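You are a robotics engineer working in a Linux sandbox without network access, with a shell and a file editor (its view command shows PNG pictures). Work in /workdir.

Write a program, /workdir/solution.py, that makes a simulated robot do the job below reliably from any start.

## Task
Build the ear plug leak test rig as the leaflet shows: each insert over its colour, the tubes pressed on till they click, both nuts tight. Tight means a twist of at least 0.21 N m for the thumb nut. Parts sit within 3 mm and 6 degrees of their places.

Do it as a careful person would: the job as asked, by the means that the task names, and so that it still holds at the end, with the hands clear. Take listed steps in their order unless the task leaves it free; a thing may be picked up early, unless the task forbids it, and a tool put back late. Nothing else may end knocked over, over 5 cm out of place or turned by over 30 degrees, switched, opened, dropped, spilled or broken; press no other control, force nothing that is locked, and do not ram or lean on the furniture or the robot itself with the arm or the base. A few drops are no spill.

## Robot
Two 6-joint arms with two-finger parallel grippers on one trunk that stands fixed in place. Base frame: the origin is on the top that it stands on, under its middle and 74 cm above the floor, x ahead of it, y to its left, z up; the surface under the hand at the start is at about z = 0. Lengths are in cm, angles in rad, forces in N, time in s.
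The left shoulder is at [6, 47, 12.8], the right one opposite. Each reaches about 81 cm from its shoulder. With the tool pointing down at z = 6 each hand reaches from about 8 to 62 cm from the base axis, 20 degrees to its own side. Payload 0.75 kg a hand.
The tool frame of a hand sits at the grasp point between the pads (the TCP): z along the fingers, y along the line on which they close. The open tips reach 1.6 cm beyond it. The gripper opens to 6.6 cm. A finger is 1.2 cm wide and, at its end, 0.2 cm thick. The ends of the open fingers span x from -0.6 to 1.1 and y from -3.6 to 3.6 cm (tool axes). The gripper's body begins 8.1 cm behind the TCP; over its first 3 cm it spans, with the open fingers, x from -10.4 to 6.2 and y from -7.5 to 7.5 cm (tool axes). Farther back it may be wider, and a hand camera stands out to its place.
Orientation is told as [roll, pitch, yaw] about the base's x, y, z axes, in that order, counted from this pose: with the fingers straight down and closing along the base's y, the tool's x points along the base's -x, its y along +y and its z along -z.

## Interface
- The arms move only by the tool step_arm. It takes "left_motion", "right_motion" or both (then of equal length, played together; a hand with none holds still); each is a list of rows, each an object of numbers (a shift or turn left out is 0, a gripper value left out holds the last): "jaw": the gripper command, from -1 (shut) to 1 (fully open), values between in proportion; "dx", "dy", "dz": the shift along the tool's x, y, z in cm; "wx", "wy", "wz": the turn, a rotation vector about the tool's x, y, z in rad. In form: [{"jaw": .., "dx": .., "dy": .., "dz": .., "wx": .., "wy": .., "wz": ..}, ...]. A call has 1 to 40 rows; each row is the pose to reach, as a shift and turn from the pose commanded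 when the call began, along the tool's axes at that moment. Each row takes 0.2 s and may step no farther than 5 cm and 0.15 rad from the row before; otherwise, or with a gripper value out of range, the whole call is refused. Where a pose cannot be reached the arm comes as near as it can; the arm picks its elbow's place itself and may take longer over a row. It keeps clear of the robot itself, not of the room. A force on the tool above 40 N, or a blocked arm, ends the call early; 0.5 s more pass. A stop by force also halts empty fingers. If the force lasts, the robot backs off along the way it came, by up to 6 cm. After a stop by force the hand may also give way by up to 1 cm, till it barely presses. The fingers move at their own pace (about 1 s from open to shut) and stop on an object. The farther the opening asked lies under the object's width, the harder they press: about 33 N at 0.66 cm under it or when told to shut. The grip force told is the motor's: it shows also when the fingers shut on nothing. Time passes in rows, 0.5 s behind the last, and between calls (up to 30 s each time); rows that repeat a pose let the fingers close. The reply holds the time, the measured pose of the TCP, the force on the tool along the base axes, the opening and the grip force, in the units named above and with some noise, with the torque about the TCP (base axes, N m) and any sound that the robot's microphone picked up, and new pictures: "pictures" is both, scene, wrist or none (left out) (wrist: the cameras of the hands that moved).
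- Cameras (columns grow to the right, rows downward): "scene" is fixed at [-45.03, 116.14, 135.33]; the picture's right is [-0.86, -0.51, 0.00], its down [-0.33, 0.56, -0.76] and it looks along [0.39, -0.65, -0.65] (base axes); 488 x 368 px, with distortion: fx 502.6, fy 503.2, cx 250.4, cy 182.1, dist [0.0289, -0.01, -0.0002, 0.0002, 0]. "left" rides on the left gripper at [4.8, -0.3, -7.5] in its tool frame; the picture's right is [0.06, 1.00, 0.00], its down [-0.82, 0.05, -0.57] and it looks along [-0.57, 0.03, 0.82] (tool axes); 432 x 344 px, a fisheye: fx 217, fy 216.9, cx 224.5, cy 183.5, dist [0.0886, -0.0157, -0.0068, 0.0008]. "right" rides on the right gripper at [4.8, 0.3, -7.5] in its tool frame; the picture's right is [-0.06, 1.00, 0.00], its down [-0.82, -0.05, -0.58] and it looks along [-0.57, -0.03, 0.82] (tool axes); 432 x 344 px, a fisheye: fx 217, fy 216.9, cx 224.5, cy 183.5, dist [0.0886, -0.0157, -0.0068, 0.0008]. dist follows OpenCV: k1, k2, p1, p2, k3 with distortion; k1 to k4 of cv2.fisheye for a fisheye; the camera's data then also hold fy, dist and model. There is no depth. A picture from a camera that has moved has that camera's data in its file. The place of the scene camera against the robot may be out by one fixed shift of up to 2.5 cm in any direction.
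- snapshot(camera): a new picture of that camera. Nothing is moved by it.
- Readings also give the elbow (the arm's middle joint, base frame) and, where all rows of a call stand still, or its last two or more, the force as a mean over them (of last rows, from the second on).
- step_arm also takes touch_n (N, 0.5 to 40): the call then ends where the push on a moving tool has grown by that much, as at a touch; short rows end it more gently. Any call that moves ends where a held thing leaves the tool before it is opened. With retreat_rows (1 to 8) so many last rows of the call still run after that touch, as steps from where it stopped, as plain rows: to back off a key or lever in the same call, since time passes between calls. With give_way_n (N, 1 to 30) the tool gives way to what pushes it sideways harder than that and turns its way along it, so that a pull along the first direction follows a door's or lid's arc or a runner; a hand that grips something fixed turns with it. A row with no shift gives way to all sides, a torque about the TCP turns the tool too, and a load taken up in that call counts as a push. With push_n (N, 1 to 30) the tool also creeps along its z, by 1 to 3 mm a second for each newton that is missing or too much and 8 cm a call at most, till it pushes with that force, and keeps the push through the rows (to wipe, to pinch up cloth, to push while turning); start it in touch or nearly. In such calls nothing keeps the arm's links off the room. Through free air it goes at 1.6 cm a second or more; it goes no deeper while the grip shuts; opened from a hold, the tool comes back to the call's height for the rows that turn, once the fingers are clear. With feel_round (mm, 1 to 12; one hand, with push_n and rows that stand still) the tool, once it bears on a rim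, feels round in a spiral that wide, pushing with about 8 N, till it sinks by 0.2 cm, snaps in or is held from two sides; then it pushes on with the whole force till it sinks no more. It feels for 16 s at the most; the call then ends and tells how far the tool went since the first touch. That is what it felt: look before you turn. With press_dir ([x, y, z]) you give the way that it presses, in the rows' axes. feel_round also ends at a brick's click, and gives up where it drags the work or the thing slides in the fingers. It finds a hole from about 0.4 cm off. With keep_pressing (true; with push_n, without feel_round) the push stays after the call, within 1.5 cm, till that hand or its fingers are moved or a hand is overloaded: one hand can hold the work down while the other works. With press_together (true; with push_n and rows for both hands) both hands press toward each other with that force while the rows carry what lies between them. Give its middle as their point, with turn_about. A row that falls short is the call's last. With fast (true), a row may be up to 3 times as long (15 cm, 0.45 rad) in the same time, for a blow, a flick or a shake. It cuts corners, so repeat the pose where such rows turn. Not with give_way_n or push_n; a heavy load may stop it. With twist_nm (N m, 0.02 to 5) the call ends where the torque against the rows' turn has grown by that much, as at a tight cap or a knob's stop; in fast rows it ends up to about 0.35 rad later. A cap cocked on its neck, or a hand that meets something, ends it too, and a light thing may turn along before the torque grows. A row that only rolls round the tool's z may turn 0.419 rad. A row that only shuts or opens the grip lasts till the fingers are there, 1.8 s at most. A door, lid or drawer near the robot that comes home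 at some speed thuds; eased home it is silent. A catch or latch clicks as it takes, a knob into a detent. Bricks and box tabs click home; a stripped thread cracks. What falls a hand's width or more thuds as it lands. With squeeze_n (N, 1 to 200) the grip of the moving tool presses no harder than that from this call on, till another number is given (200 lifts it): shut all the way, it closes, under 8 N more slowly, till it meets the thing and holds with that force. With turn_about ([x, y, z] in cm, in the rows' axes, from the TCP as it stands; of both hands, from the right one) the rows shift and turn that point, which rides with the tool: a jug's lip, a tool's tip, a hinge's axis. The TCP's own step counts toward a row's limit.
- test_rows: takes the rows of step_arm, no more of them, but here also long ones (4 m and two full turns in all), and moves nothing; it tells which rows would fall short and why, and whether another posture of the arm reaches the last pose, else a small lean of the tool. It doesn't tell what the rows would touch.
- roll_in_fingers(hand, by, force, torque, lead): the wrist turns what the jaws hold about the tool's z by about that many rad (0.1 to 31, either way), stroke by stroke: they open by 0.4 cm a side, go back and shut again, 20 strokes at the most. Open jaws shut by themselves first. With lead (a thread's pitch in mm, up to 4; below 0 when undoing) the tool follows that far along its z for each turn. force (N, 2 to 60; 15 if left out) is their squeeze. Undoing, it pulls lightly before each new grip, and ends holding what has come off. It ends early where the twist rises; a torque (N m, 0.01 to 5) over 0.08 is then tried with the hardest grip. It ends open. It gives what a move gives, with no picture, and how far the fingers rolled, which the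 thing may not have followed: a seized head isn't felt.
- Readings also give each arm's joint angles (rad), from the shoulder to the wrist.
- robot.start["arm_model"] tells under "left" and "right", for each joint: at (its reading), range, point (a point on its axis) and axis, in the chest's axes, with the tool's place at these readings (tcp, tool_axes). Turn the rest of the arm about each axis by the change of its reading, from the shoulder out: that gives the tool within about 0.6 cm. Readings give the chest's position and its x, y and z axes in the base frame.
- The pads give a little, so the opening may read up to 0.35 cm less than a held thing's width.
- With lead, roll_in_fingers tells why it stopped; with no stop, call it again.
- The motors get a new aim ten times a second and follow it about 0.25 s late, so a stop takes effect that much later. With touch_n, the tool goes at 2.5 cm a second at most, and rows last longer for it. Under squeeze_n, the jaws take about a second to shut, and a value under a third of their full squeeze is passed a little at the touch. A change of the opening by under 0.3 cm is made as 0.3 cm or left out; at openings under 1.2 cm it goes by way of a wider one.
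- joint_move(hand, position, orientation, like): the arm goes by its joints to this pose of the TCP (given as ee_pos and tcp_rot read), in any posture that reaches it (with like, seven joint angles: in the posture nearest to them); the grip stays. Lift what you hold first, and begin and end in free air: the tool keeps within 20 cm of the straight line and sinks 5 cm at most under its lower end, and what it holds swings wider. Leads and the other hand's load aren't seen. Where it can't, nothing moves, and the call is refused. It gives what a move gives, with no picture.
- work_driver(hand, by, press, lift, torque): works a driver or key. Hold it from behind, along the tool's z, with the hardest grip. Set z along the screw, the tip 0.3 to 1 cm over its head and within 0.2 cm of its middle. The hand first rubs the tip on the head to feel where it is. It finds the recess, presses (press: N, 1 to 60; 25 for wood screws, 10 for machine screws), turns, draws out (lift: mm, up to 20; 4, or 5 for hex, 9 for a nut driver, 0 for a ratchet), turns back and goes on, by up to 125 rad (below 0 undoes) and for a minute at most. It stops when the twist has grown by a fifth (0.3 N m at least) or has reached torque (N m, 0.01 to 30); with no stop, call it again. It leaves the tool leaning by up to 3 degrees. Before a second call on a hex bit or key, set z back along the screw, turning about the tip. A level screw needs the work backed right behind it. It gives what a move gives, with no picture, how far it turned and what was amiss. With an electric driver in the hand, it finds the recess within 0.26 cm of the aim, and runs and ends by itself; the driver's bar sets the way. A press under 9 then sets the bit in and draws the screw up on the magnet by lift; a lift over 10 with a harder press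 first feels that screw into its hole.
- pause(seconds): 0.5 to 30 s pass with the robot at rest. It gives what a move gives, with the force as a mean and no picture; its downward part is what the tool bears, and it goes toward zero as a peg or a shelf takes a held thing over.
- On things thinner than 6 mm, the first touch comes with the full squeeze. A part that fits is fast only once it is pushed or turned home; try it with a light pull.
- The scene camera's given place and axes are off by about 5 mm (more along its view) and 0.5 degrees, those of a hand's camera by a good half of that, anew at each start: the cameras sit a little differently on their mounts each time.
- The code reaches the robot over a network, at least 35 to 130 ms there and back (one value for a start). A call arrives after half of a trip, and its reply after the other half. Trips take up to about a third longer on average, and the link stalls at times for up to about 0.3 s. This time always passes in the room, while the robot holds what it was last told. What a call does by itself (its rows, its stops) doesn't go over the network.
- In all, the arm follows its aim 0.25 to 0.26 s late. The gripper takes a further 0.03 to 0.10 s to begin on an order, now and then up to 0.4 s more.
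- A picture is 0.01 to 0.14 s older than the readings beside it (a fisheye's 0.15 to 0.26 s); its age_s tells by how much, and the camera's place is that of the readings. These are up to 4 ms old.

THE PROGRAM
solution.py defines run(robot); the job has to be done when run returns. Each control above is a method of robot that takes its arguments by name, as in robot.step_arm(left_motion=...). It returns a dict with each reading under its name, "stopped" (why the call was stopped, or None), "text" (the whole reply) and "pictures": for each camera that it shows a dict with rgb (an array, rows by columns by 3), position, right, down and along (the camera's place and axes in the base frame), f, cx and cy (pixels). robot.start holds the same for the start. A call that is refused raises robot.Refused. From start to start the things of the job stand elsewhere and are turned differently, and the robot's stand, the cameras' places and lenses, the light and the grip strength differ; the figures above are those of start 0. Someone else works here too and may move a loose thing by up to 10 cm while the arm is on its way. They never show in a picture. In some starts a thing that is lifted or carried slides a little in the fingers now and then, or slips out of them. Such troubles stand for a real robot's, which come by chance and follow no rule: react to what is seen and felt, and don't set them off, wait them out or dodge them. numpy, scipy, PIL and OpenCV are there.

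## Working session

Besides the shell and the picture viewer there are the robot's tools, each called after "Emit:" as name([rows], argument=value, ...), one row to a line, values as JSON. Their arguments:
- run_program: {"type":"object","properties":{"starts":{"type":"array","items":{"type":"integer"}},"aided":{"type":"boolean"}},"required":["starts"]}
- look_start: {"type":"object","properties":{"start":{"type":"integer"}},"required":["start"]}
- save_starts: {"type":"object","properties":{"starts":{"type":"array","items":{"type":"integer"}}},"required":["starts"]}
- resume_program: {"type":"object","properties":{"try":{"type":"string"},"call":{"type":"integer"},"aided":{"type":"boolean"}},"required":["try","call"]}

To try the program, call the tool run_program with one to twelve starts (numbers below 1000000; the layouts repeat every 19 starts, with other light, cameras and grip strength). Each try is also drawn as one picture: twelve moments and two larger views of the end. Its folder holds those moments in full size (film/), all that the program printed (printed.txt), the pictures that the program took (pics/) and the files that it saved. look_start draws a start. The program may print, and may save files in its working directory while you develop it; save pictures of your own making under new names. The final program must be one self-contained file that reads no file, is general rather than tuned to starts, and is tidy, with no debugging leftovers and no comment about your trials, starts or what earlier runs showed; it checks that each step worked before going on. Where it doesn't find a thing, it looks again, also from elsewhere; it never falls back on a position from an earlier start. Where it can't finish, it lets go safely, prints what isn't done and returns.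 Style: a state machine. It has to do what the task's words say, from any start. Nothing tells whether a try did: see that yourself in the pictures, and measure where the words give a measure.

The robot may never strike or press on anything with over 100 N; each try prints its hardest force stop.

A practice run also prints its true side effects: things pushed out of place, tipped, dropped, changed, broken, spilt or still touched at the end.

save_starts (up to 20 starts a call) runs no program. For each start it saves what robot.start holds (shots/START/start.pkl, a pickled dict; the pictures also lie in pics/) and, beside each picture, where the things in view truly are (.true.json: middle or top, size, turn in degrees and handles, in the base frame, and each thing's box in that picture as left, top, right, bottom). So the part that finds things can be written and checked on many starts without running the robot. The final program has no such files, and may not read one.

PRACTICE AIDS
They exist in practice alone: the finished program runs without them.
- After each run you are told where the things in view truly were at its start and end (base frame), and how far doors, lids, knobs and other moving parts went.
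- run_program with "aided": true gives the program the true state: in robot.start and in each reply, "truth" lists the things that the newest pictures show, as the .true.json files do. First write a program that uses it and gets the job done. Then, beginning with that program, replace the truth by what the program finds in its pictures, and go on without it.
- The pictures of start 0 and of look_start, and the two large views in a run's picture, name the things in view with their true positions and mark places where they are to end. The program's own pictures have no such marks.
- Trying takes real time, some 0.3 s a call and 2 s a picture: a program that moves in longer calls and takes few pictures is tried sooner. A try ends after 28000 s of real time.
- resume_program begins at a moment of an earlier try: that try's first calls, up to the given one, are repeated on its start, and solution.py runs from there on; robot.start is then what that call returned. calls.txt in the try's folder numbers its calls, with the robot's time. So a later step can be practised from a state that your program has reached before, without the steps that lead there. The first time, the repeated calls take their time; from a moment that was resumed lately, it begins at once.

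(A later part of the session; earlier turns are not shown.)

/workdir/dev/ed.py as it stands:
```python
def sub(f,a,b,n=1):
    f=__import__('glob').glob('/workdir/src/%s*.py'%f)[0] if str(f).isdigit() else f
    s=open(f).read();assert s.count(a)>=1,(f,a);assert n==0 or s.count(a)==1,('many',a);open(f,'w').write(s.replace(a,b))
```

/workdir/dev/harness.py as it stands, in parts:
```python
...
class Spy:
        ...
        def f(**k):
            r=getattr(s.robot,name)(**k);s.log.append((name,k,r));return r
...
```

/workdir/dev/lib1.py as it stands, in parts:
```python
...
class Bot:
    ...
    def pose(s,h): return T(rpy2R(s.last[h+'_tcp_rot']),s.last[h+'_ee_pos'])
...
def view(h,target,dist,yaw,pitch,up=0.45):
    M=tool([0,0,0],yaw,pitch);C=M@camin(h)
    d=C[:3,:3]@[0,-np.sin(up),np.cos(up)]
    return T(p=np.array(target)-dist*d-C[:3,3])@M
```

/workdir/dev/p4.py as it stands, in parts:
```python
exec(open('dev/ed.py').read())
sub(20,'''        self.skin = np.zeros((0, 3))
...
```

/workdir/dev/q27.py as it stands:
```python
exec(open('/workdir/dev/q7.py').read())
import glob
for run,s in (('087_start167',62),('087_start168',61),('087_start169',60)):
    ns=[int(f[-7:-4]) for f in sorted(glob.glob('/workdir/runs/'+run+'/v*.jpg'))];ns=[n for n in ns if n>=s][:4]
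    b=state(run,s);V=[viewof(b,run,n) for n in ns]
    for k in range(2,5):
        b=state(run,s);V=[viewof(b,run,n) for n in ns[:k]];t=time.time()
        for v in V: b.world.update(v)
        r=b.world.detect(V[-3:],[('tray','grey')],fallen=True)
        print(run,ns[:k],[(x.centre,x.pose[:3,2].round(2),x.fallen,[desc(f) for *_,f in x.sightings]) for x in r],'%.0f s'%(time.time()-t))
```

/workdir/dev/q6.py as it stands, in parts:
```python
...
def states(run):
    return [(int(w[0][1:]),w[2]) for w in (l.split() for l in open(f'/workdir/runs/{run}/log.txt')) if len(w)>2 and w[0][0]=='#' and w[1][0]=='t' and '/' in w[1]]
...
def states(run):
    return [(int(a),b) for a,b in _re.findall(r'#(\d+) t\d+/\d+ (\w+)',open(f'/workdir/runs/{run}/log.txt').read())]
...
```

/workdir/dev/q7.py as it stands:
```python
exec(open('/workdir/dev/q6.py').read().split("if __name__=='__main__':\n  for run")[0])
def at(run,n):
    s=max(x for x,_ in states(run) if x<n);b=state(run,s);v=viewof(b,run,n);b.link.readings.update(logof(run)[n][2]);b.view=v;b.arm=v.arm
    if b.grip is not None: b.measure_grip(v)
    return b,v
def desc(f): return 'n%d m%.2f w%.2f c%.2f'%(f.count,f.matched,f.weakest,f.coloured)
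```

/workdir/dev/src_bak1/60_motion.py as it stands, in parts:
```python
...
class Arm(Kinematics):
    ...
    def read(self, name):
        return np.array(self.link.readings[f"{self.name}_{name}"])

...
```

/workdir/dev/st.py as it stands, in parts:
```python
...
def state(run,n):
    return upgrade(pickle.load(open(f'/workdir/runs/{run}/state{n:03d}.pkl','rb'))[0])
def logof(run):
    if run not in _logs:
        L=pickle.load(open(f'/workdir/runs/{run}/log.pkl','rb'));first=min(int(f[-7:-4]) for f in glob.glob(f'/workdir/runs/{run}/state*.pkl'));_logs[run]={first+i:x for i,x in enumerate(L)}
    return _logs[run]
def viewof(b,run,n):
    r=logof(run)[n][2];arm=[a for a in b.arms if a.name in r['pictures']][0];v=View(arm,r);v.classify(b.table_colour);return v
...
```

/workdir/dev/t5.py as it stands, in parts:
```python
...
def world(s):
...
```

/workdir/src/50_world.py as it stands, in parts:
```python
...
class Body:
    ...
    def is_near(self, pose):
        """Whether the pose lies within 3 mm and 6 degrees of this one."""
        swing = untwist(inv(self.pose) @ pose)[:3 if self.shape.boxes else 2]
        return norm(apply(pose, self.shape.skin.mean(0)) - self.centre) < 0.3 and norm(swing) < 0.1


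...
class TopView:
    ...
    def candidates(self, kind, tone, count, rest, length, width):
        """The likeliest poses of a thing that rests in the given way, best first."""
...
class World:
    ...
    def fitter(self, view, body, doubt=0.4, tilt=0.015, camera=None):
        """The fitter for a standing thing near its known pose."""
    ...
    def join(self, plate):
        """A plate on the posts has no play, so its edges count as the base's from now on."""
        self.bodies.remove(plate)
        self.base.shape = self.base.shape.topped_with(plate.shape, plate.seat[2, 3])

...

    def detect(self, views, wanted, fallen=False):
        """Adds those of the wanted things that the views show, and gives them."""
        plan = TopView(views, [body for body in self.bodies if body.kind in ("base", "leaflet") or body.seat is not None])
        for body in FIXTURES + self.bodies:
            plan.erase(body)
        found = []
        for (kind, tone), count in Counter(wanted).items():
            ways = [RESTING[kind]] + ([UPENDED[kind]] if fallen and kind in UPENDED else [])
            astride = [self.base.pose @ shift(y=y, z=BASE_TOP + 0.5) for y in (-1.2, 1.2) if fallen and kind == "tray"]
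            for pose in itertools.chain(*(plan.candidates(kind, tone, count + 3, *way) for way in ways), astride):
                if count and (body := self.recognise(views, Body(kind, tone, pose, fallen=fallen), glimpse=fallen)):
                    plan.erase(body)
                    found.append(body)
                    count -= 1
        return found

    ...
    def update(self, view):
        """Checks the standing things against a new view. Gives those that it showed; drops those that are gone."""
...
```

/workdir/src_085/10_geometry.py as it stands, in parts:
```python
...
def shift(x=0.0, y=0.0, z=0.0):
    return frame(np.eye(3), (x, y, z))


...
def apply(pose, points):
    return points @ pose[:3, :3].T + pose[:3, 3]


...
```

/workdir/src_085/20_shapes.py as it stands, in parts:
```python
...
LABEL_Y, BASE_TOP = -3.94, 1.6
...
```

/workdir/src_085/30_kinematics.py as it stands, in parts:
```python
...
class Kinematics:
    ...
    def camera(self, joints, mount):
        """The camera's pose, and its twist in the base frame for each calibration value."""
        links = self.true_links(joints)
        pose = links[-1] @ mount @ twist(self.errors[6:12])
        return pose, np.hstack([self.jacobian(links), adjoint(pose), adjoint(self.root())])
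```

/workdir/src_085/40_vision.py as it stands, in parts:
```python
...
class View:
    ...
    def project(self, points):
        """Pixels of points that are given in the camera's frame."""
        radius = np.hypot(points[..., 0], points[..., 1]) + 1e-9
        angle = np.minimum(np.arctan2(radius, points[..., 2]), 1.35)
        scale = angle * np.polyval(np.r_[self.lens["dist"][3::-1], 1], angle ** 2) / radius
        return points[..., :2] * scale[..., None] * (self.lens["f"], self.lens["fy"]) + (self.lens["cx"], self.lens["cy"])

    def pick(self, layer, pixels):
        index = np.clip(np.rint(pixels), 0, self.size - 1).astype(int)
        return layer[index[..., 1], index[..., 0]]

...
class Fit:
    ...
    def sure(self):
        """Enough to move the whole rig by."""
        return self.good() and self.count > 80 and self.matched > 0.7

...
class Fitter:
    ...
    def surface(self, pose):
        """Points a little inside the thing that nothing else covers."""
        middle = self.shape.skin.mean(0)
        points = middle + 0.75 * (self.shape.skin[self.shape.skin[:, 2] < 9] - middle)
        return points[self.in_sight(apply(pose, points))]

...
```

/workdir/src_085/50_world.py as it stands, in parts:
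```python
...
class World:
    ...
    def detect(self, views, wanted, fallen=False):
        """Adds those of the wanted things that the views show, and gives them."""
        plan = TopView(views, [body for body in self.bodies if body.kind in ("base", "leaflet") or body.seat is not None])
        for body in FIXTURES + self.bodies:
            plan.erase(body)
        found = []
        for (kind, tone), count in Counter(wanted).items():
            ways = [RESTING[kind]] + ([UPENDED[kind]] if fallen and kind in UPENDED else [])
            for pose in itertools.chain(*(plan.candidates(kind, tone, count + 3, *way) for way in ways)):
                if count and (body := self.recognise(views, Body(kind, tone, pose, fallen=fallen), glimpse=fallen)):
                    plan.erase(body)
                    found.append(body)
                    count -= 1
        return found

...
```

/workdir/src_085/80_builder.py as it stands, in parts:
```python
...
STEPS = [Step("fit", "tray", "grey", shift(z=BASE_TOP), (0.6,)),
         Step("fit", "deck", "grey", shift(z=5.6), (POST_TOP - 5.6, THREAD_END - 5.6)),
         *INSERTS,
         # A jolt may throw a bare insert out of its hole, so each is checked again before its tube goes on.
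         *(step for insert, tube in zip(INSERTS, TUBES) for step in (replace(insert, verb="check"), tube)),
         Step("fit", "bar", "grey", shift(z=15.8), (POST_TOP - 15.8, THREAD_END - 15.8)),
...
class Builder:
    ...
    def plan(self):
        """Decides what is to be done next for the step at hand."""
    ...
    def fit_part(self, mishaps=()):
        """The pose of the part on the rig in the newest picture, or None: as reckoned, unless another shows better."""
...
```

```bash
cd /workdir && sed -n 1,110p src/40_vision.py; cat > dev/q28.py <<'EOF'
exec(open('/workdir/dev/q7.py').read())
import glob
def probe(run,s,ns):
    b=state(run,s);out=[]
    b.world.bodies=[x for x in b.world.bodies if x.kind!='tray']
    for n in ns:
        v=viewof(b,run,n);b.view=v;b.arm=v.arm
        if b.world.base not in b.world.update(v): continue
        p=Body('tray','grey',b.world.base.pose@STEPS[0].seat);b.part=p
        F=b.world.fitter(v,p,0.1);f=F.run();P=b.fit_part()
        px=v.project(apply(F.guess,F.surface(F.guess)))
        if len(px): out.append('%.2f%s/%.2f'%(f.matched,'*' if P is not None and p.is_near(P) else '',np.mean(v.pick(v.colour,px)[:,2]<-0.3)))
    print(run,' '.join(out))
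def looks(run): return [int(f[-7:-4]) for f in sorted(glob.glob('/workdir/runs/'+run+'/v*.jpg'))]
probe('087_start168',61,[n for n in looks('087_start168') if n>=61][:24])
for d in sorted(glob.glob('/workdir/runs/086*')):
    run=d.split('/')[-1];S=states(run);s=[n for n,x in S if x=='check'][0]
    probe(run,s,[n for n in looks(run) if n>=s][:3])
for d in sorted(glob.glob('/workdir/runs/086*')):
    run=d.split('/')[-1];S=states(run);s=[n for n,x in S if x=='approach'][0]
    probe(run,s,[n for n in looks(run) if n>=s][:1]+[8,10,12,24,26,28][:0])
EOF
python dev/q28.py
```

```text
# ------------------------------------------------------------------------------------ vision

# Chroma (log red/green, log blue/green) of each material, counted from the table's.
TONES = {"table": (0.0, 0.0), "grey": (-0.18, 0.27), "blue": (-0.65, 0.72), "green": (-0.72, -0.13),
         "orange": (0.38, -0.42), "brass": (0.08, -0.68), "teal": (-0.84, 0.35)}
TONE_INDEX = {name: index for index, name in enumerate(TONES)}
UNCLEAR = -1  # stands for the material where a pixel is too bright or too dark to tell


class View:
    """One picture of a hand camera, with the readings that go with it."""

    def __init__(self, arm, reply):
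        self.arm, self.lens = arm, reply["pictures"][arm.name]
        self.joints = arm.read_joints(reply)
        self.opening = reply[arm.name + "_gripper_width"]
        axes = Rotation.from_matrix(np.array([self.lens[k] for k in ("right", "down", "along")]).T)
        self.mount = inv(arm.nominal_tool(self.joints)) @ frame(axes.as_matrix(), self.lens["position"])
        arm.mounts.append(untwist(self.mount))
        image = cv2.GaussianBlur(self.lens["rgb"].astype(np.float32), (0, 0), 0.7)
        self.size = np.array(image.shape[1::-1])
        self.slopes = cv2.Sobel(image, -1, 1, 0) / 8, cv2.Sobel(image, -1, 0, 1) / 8
        log = np.log(cv2.GaussianBlur(image, (0, 0), 0.7) + 6)
        self.colour = np.dstack([log[..., 0] - log[..., 1], log[..., 2] - log[..., 1], log.mean(2)])
        rows, columns = np.indices(image.shape[:2])
        self.field = np.pad(np.hypot(columns - self.lens["cx"], rows - self.lens["cy"])[4:-4, 4:-4] < 250, 4)
        self.clear = self.clear_of_fingers()
        self.tones = self.ridges = None
        self.loads = []  # the shape of what the hand holds, with its pose in the camera's frame

    def camera(self):
        return self.arm.camera(self.joints, self.mount)[0]

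    def project(self, points):
        """Pixels of points that are given in the camera's frame."""
        radius = np.hypot(points[..., 0], points[..., 1]) + 1e-9
        angle = np.minimum(np.arctan2(radius, points[..., 2]), 1.35)
        scale = angle * np.polyval(np.r_[self.lens["dist"][3::-1], 1], angle ** 2) / radius
        return points[..., :2] * scale[..., None] * (self.lens["f"], self.lens["fy"]) + (self.lens["cx"], self.lens["cy"])

    def pick(self, layer, pixels):
        index = np.clip(np.rint(pixels), 0, self.size - 1).astype(int)
        return layer[index[..., 1], index[..., 0]]

    def clear_of_fingers(self):
        """The pixels that show neither the fingers nor the rim of the lens."""
        covered = np.zeros(self.size[::-1], np.uint8)
        for finger in self.project(apply(inv(self.arm.mount()), fingers(self.opening))):
            for near, far in zip(finger, finger[1:]):
                cv2.fillConvexPoly(covered, cv2.convexHull(np.vstack([near, far]).astype(np.int32)), 1)
        gap = cv2.distanceTransform(1 - covered, cv2.DIST_L2, 3)
        dark = ((self.lens["rgb"].max(2) < 62) & (gap < self.arm.mount_doubt)).astype(np.uint8)
        dark = cv2.dilate(cv2.morphologyEx(dark, cv2.MORPH_OPEN, np.ones((3, 3))), np.ones((7, 7)))
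        return self.field & (gap > 3) & (dark == 0)

    def between_fingers(self):
        """The view of a held part, which the fingers never cover."""
        view = copy.copy(self)
        view.clear, view.ridges = self.field, None
        return view

    def classify(self, table_colour):
        """Names each pixel's material, after following the picture's white balance."""
        pixels = self.colour[self.clear][::5]
        for _ in range(2):
            alike = pixels[norm(pixels[:, :2] - table_colour[:2]) < 0.15]
            if len(alike) > 1000:
                table_colour = np.median(alike, axis=0)
        self.colour = self.colour - table_colour
        self.tones = np.argmin([norm(self.colour[..., :2] - tone) for tone in TONES.values()], axis=0)
        extreme = (self.lens["rgb"][..., :2].min(2) > 240) | (self.colour[..., 2] < -0.9)
        self.tones[(self.tones == TONE_INDEX["table"]) & extreme] = UNCLEAR

    def find_edges(self, pixels, normals, printed, reach):
        """The offset along each normal to the likeliest edge, and whether there is one."""
        steps = np.arange(-reach - 1, reach + 1.01, 0.5)
        across = pixels[:, None] + steps[:, None] * normals[:, None]
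        rise = 0
        for side in (-1.2, 0, 1.2):
            at = (across + side * (normals[:, None, ::-1] * (1, -1))).astype(np.float32)
            for axis in (0, 1):
                rise = rise + cv2.remap(self.slopes[axis], at, None, cv2.INTER_LINEAR) * normals[:, None, None, axis] / 3
        rise = np.where(printed[:, None], 3 * np.gradient(rise.mean(2), axis=1), norm(rise))
        peak = (rise[:, 1:-1] > rise[:, :-2]) & (rise[:, 1:-1] >= rise[:, 2:])
        merit = peak * np.minimum(rise[:, 1:-1], 14) * np.exp(-0.5 * (steps[1:-1] / (0.6 * reach)) ** 2)
        best = merit.argmax(1) + 1
        before, top, after = (rise[np.arange(len(pixels)), best + k] for k in (-1, 0, 1))
        offset = steps[best] + np.clip(0.25 * (before - after) / np.minimum(before - 2 * top + after, -1e-6), -0.5, 0.5)
        return offset, peak.any(1) & (top > 3.0)

    def ridge_maps(self):
        """Blurred edge strength for eight directions of the normal."""
        if self.ridges is None:
            strength = [np.minimum(norm(self.slopes[0] * np.float32(np.cos(a)) + self.slopes[1] * np.float32(np.sin(a))), 12)
                        for a in np.arange(8) * np.pi / 8]
            pure = [np.where(self.clear, np.maximum(strength[k] - 0.7 * strength[k - 4], 0), np.float32(1)) for k in range(8)]
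            self.ridges = np.array([cv2.GaussianBlur(layer, (0, 0), 1.5) for layer in pure])
        return self.ridges


class Edges(NamedTuple):
    """The edge points of a thing that are in sight."""
    points: np.ndarray
    runs: np.ndarray      # the thing's axis along which each edge runs
    printed: np.ndarray
    pixels: np.ndarray
    normals: np.ndarray
    jacobian: np.ndarray  # how far each pixel moves along its normal with the thing's pose


087_start168 0.62/0.13 0.38/0.84 0.27/0.48 0.66/0.63 0.22/0.99 0.13/0.98 0.25/0.08 0.18/0.03 0.30/0.96 0.26/1.00 0.28/0.77 0.24/0.98 0.21/0.99 0.30/0.93 0.20/0.11 0.53/0.21 0.44/0.03
086_start153 0.97*/0.35
086_start154 0.96*/0.25 0.94/0.00 0.87/0.00
086_start155 0.94*/0.22 0.75/0.34 0.76/0.27
086_start156 0.93*/0.21 0.73*/0.01 0.62/0.00
086_start157 0.95*/0.21
086_start158 0.94*/0.09
086_start159 0.94*/0.21
086_start160 0.88*/0.36 0.89/0.48 1.00/0.50
086_start161 0.97*/0.36 0.80*/0.11 0.85*/0.10
086_start162 0.95*/0.37 0.64*/0.00 0.75*/0.00
086_start163 1.00*/0.38
086_start164 0.95*/0.35 0.96*/0.54
086_start153 0.43/0.05
086_start154 0.00/1.00
086_start155 0.48*/0.28
086_start156 0.14/0.79
086_start157 0.28/0.95
086_start158 0.39/0.13
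086_start159 0.13/0.89
086_start160 0.30/0.90
086_start161 0.52*/0.20
086_start162 0.46/0.11
086_start163 0.27/0.67
086_start164 0.26/0.19
```

```bash
cd /workdir && cp src_085/50_world.py src/ && python - <<'EOF'
exec(open('dev/ed.py').read())
sub(50,'''            for pose in itertools.chain(*(plan.candidates(kind, tone, count + 3, *way) for way in ways)):
''','''            astride = self.astride(views[-1]) if fallen and kind == "tray" else []
            for pose in itertools.chain(astride, *(plan.candidates(kind, tone, count + 3, *way) for way in ways)):
''')
sub(50,'''    def detect(self, views, wanted, fallen=False):
''','''    def astride(self, view):
        """The poses in which the view shows the tray on the rim of its pocket. The bare rim fits too, but less well."""
        guesses = [Body("tray", "grey", self.base.pose @ shift(y=y, z=BASE_TOP + 0.5)) for y in (-1.2, 1.2)]
        fits = [self.fitter(view, guess, 1.2, 0.08).run() for guess in guesses]
        return [view.camera() @ fit.pose for fit in fits if fit.sure() and fit.matched > 0.85]

    def detect(self, views, wanted, fallen=False):
''')
EOF
python dev/build.py dev/dbg.py dev/e3.py; python dev/q27.py | grep start | cut -c1-200; cat > dev/q29.py <<'EOF'
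exec(open('/workdir/dev/q7.py').read())
import glob
def looks(run): return [int(f[-7:-4]) for f in sorted(glob.glob('/workdir/runs/'+run+'/v*.jpg'))]
def probe(run,s,ns):
    b=state(run,s);out=[];w=b.world
    for n in ns:
        v=viewof(b,run,n)
        fits=[w.fitter(v,Body("tray","grey",w.base.pose@shift(y=y,z=BASE_TOP+0.5)),1.2,0.08).run() for y in (-1.2,1.2)]
        out.append(max([f.matched for f in fits if f.count>80]+[0]))
    print(run,len(out),np.sort(out)[::-1][:6].round(2),flush=True)
probe('087_start167',62,[n for n in looks('087_start167') if n>=62][:24])
probe('087_start168',61,[n for n in looks('087_start168') if n>=61][:40])
for d in sorted(glob.glob('/workdir/runs/086*')):
    run=d.split('/')[-1];S=states(run);s=[n for n,x in S if x=='approach'][0];L=logof(run)
    probe(run,s,[n for n in range(1,s) if L[n][2].get('pictures')])
    _logs.clear()
EOF
python dev/q29.py
```

```text
2324 lines
087_start167 [62, 65] [(array([31.88, -3.76,  3.45]), array([-0.07, -0.  ,  1.  ]), True, ['n125 m0.91 w0.75 c0.99', 'n111 m0.94 w0.75 c0.97'])] 2 s
087_start167 [62, 65, 68] [] 3 s
087_start167 [62, 65, 68, 71] [(array([31.88, -3.74,  3.3 ]), array([-0.05, -0.01,  1.  ]), True, ['n125 m0.89 w0.75 c0.99', 'n154 m0.79 w0.73 c0.99', 'n153 m0.94 w0.75 c0.99'])] 4 s
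087_start168 [61, 64] [] 2 s
087_start168 [61, 64, 67] [] 3 s
087_start168 [61, 64, 67, 70] [] 3 s
087_start169 [60, 63] [(array([47.6 ,  5.79,  2.05]), array([-0.09,  0.06,  0.99]), True, ['n86 m0.56 w0.37 c0.97'])] 2 s
087_start169 [60, 63, 66] [] 3 s
087_start169 [60, 63, 66, 69] [] 3 s
087_start167 24 [0.96 0.94 0.9  0.81 0.8  0.74]
087_start168 40 [0.79 0.78 0.75 0.75 0.74 0.74]
086_start153 16 [0.67 0.59 0.58 0.57 0.55 0.46]
086_start154 16 [0.75 0.68 0.68 0.63 0.63 0.56]
086_start155 16 [0.78 0.73 0.7  0.69 0.68 0.57]
086_start156 16 [0.72 0.71 0.69 0.65 0.6  0.54]
086_start157 16 [0.77 0.72 0.67 0.64 0.61 0.61]
086_start158 16 [0.75 0.74 0.69 0.68 0.67 0.64]
086_start159 16 [0.72 0.71 0.7  0.66 0.63 0.63]
086_start160 16 [0.67 0.67 0.64 0.63 0.6  0.59]
086_start161 16 [0.78 0.67 0.65 0.64 0.63 0.6 ]
086_start162 16 [0.7  0.65 0.57 0.46 0.46 0.46]
086_start163 16 [0.76 0.72 0.67 0.64 0.6  0.59]
086_start164 16 [0.7  0.67 0.67 0.66 0.58 0.57]
```

```bash
cd /workdir && python - <<'EOF'
exec(open('dev/ed.py').read())
sub(50,'fit.sure() and fit.matched > 0.85]','fit.sure() and fit.matched > 0.88]')
EOF
cat dev/build.py; cat src/10_geometry.py src/30_kinematics.py; sed -n 1,99p src/20_shapes.py; python dev/build.py; python -m pyflakes solution.py 2>&1 | head; awk 'length>125' solution.py | wc -l; grep -n "open(\|pickle\|truth\|print(" solution.py
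```

```text
import sys,glob
src=''.join(open(f).read() for f in sorted(glob.glob('/workdir/src/[0-9]*.py'))).rstrip('\n')+'\n'
if len(sys.argv)>1: src+='\n\n'+open('/workdir/dev/harness.py').read()+''.join(open(f).read() for f in sys.argv[1:])
open('/workdir/solution.py','w').write(src)
print(src.count('\n'),'lines')
"""Builds the ear plug leak test rig: tray, deck, inserts, tubes, clamp bar, thumb nuts.

The hand cameras fit outline models of the parts; the same fits calibrate both arms. Every part
goes through one state machine: find, plan, grasp, carry, seat, release, check.
Lengths are in cm, angles in rad, forces in N. Poses are 4 x 4 matrices in the base frame.
"""
import copy
import itertools
import re
from collections import Counter
from dataclasses import dataclass, field, replace
from typing import NamedTuple

import cv2
import numpy as np
from scipy.ndimage import map_coordinates
from scipy.sparse.csgraph import dijkstra
from scipy.spatial.transform import Rotation


# ---------------------------------------------------------------------------------- geometry

def rot(vector):
    return cv2.Rodrigues(np.asarray(vector, float))[0]


def frame(rotation, position=(0, 0, 0)):
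    pose = np.eye(4)
    pose[:3, :3], pose[:3, 3] = rotation, position
    return pose


def shift(x=0.0, y=0.0, z=0.0):
    return frame(np.eye(3), (x, y, z))


def turn(x=0.0, y=0.0, z=0.0):
    return frame(rot((x, y, z)))


def inv(pose):
    return frame(pose[:3, :3].T, -pose[:3, :3].T @ pose[:3, 3])


def apply(pose, points):
    return points @ pose[:3, :3].T + pose[:3, 3]


def twist(six):
    """The pose for a rotation vector followed by a position."""
    return frame(rot(six[:3]), six[3:])


def untwist(pose):
    return np.r_[Rotation.from_matrix(pose[:3, :3]).as_rotvec(), pose[:3, 3]]


def adjoint(pose):
    """Carries small twists from the frame of a pose to the frame that it is given in."""
    x, y, z = pose[:3, 3]
    out = np.zeros((6, 6))
    out[:3, :3] = out[3:, 3:] = pose[:3, :3]
    out[3:, :3] = np.array([[0, -z, y], [z, 0, -x], [-y, x, 0]]) @ pose[:3, :3]
    return out


def norm(vectors):
    return np.linalg.norm(vectors, axis=-1)


def unit(vectors):
    return vectors / (norm(vectors)[..., None] + 1e-12)


def spread(low, high, step):
    return np.linspace(low, high, int(np.ceil((high - low) / step)) + 1)


def box_skin(low, high, step):
    """Points on the faces of a box."""
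    grid = np.stack(np.meshgrid(*[spread(a, b, step) for a, b in zip(low, high)]), -1).reshape(-1, 3)
    return grid[(np.isclose(grid, low) | np.isclose(grid, high)).any(1)]


def ring(radius, count):
    angle = np.arange(count) * 2 * np.pi / count
    return radius * np.c_[np.cos(angle), np.sin(angle), 0 * angle]


DOWN = turn(y=np.pi)


def pointing_down(position, yaw=0.0, pitch=0.0):
    """A tool pose. At yaw 0 the camera looks along x; a pitch swings the fingers that way too."""
    return shift(*position) @ turn(z=yaw) @ turn(y=-pitch) @ DOWN


# -------------------------------------------------------------------------------- kinematics

UPPER_ARM, FOREARM, HAND_LENGTH = np.array([5.96, 0.0, 30.0]), 30.0, 19.97
JOINT_LOW = np.array([-3.05, -1.81, 0.035, -3.05, 0.12, -3.05])
JOINT_HIGH = np.array([3.05, 1.22, 3.1, 3.05, 2.199, 3.05])
# Expected size of the errors: six joint offsets, the camera's mount, the shoulder's place.
CALIBRATION_SIGMA = np.array([0.02, 0.012, 0.012, 0.05, 0.04, 0.04,
                              0.006, 0.006, 0.006, 0.3, 0.3, 0.45,
                              0.002, 0.002, 0.002, 0.5, 0.3, 0.3])


class Kinematics:
    """One arm: where its readings say it is, and where it truly is after calibration."""

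    def __init__(self, name):
        self.name = name
        self.side = 1 if name == "left" else -1
        self.shoulder = np.array([6.0, 47.0 * self.side, 12.8])
        self.errors = np.zeros(18)
        self.mounts = []  # the camera's place on the tool, as each picture gave it
        self.mount_doubt = 22  # pixels by which the fingers may show off their place

    def read_joints(self, reply):
        attitude = Rotation.from_euler("xyz", reply[self.name + "_tcp_rot"]).as_matrix()
        pose = frame(attitude, reply[self.name + "_ee_pos"] - self.shoulder) @ DOWN
        joints = self.nominal_joints(pose)
        told = np.delete(reply[self.name + "_joint angles"], 2)
        return told if joints is None or abs(joints - told).max() > 0.01 else (joints + told) / 2

    def links(self, joints):
        """The frame behind each joint and then the tool's, from the shoulder."""
        hand = -self.side
        steps = [turn(z=hand * joints[0]), turn(y=joints[1]), frame(rot((0, joints[2], 0)), UPPER_ARM),
                 frame(rot((0, 0, hand * joints[3])), (0, 0, FOREARM)), turn(y=joints[4]),
                 turn(z=hand * joints[5]), shift(z=HAND_LENGTH)]
        return list(itertools.accumulate(steps, np.matmul))

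    def nominal_tool(self, joints):
        return shift(*self.shoulder) @ self.links(joints)[-1]

    def nominal_joints(self, pose):
        """Joint angles for a pose that is given from the shoulder, or None out of reach."""
        upper, bend = norm(UPPER_ARM), np.arctan2(UPPER_ARM[0], UPPER_ARM[2])
        wrist = pose[:3, 3] - HAND_LENGTH * pose[:3, 2]
        cosine = (wrist @ wrist - upper ** 2 - FOREARM ** 2) / (2 * upper * FOREARM)
        if abs(cosine) > 1:
            return None
        elbow, bearing = np.arccos(cosine), np.arctan2(wrist[1], wrist[0])
        lean = np.arctan2(np.hypot(*wrist[:2]), wrist[2]) - np.arctan2(FOREARM * np.sin(elbow), upper + FOREARM * cosine)
        rest = (rot((0, 0, bearing)) @ rot((0, lean + elbow, 0))).T @ pose[:3, :3]
        hand = -self.side
        return np.array([hand * bearing, lean - bend, elbow + bend, hand * np.arctan2(rest[1, 2], rest[0, 2]),
                         np.arccos(np.clip(rest[2, 2], -1, 1)), hand * np.arctan2(rest[2, 1], -rest[2, 0])])

    def root(self):
        return shift(*self.shoulder) @ twist(self.errors[12:])

    def mount(self):
        return twist(np.mean(self.mounts, axis=0)) @ twist(self.errors[6:12])

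    def true_links(self, joints):
        return self.root() @ np.array(self.links(joints + self.errors[:6]))

    def tool(self, joints):
        return self.true_links(joints)[-1]

    def joints_for(self, pose, margin=0.05):
        """The readings at which the tool is truly at the pose, or None."""
        joints = self.nominal_joints(inv(self.root()) @ pose)
        if joints is None:
            return None
        joints = joints - self.errors[:6]
        inside = np.all(joints > JOINT_LOW + margin) and np.all(joints < JOINT_HIGH - margin)
        return joints if inside and joints[2] > 0.3 + margin else None

    def jacobian(self, links):
        """The hand's twist in the base frame for a turn of each joint."""
        about = np.array([2, 1, 1, 2, 1, 2])
        axes = links[np.arange(6), :3, about] * np.where(about == 2, -self.side, 1)[:, None]
        return np.c_[axes, np.cross(links[:6, :3, 3], axes)].T

    def camera(self, joints, mount):
        """The camera's pose, and its twist in the base frame for each calibration value."""
        links = self.true_links(joints)
        pose = links[-1] @ mount @ twist(self.errors[6:12])
        return pose, np.hstack([self.jacobian(links), adjoint(pose), adjoint(self.root())])


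# ------------------------------------------------------------------------------------ shapes

class Shape:
    """Boxes and upright rods that fill a thing, and the edges that a camera sees of it."""

    def __init__(self):
        self.boxes, self.rods = [], []
        self.points, self.tangents = np.zeros((0, 3)), np.zeros((0, 3))
        self.printed = np.zeros(0, bool)  # a thin dark line, not the border between two faces
        self.fine = np.zeros(0, bool)     # a detail that shows only from close by
        self.skin = np.zeros((0, 3))
        self.pitch = 0                    # of a row of like holes along its x

    def edge(self, points, tangents, printed=False, fine=False):
        self.points = np.vstack([self.points, points])
        self.fine = np.r_[self.fine, np.full(len(points), fine)]
        self.printed = np.r_[self.printed, np.full(len(points), printed)]
        self.tangents = np.vstack([self.tangents, np.broadcast_to(tangents, points.shape)])
        return self

    def rectangle(self, x, y, half_x, half_y, z):
        for side in (-1, 1):
            along, across = spread(0.3 - half_x, half_x - 0.3, 0.8), spread(0.3 - half_y, half_y - 0.3, 0.6)
            self.edge(np.outer(along, [1, 0, 0]) + [x, y + side * half_y, z], [1, 0, 0])
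            self.edge(np.outer(across, [0, 1, 0]) + [x + side * half_x, y, z], [0, 1, 0])
        return self

    def circle(self, x, radius, z, printed=False, fine=False):
        spokes = ring(1, int(10 + (7 if printed else 14) * radius))
        return self.edge(radius * spokes + [x, 0, z], np.cross([0, 0, 1], spokes), printed, fine)

    def box(self, half_x, half_y, top):
        low, high = np.array([-half_x, -half_y, 0]), np.array([half_x, half_y, top])
        self.boxes.append((low, high))
        self.skin = np.vstack([self.skin, box_skin(low, high, 1.0)])
        return self.rectangle(0, 0, half_x, half_y, 0).rectangle(0, 0, half_x, half_y, top)

    def rod(self, x, radius, bottom, top, rims=(0, 1)):
        self.rods.append((x, radius, bottom, top))
        self.skin = np.vstack([self.skin] + [ring(radius, 12) + [x, 0, z] for z in spread(bottom, top, 1.0)])
        for end in rims:
            self.circle(x, radius, (bottom, top)[end])
        return self

    def topped_with(self, plate, z):
        """A copy with a plate lying on it at this height."""
        both, lift = copy.deepcopy(self), (0, 0, z)
        both.boxes += [(low + lift, high + lift) for low, high in plate.boxes]
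        both.skin = np.vstack([self.skin, plate.skin + lift])
        return both.edge(plate.points + lift, plate.tangents)

    def outline(self, eye):
        """Edge points and their directions, with the flanks of the rods as seen from the eye."""
        kept = ~self.fine | (norm(eye) < 20)
        points = [self.points[kept]]
        for x, radius, bottom, top in self.rods:
            bearing = np.arctan2(eye[1], eye[0] - x)
            opening = np.arccos(radius / max(np.hypot(eye[0] - x, eye[1]), radius))
            heights = np.outer(spread(bottom + 0.2, top - 0.2, 0.6), [0, 0, 1])
            for angle in (bearing - opening, bearing + opening):
                points.append(heights + [x + radius * np.cos(angle), radius * np.sin(angle), 0])
        points = np.vstack(points)
        flanks = len(points) - kept.sum()
        tangents = np.vstack([self.tangents[kept], np.tile([0, 0, 1], (flanks, 1))])
        return points, tangents, np.pad(self.printed[kept], (0, flanks))

    def ends(self, points):
        """Which of the points lie at the one end of a long thing, and which at the other."""
        size = np.ptp(self.skin, axis=0)
        way = ((points - self.skin.min(0)) / size)[:, size.argmax()]
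        return [way < 0.2, way > 0.8] if size.max() > 6 else [way < np.inf]

    def hides(self, eye, points, grow=-0.04):
        """Which of the points the thing covers, seen from the eye."""
        rays = points - eye
        rays = np.where(abs(rays) < 1e-9, 1e-9, rays)
        hidden = np.zeros(len(points), bool)
        for low, high in self.boxes:
            a, b = (low - grow - eye) / rays, (high + grow - eye) / rays
            hidden |= np.maximum(np.minimum(a, b).max(1), 0) < np.minimum(np.maximum(a, b).min(1), 1)
        for x, radius, bottom, top in self.rods:
            origin, square = eye[:2] - [x, 0], (rays[:, :2] ** 2).sum(1)
            middle = -rays[:, :2] @ origin / square
            half = np.sqrt(np.maximum(middle ** 2 - (origin @ origin - (radius + grow) ** 2) / square, 0))
            a, b = (bottom - grow - eye[2]) / rays[:, 2], (top + grow - eye[2]) / rays[:, 2]
            enter, leave = np.maximum(middle - half, np.minimum(a, b)), np.minimum(middle + half, np.maximum(a, b))
            hidden |= np.maximum(enter, 0) < np.minimum(leave, 1)
        return hidden

    def distance(self, points):
        """Signed distance of each point from the thing."""
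        excess = [abs(points - (low + high) / 2) - (high - low) / 2 for low, high in self.boxes]
        excess += [np.c_[np.hypot(points[:, 0] - x, points[:, 1]) - radius,
                         abs(points[:, 2] - (bottom + top) / 2) - (top - bottom) / 2]
                   for x, radius, bottom, top in self.rods]
        return np.min([norm(np.maximum(e, 0)) + np.minimum(e.max(1), 0) for e in excess], axis=0)


POSTS = (-9.8, 9.8)
2206 lines
python3.13: No module named pyflakes
3
1540:        print("Not done: " + "; ".join(map(str, self.todo)) if self.todo else "The rig is built.")
1543:        print(f"Setback{f' ({self.step})' if self.todo else ''}: {setback}")
```

```bash
cd /workdir && cp -r src src_091 && cp solution.py solution_091.py && md5sum solution.py
```

```text
a565726f614f65eb7de0b782fa22c2fb  solution.py
```

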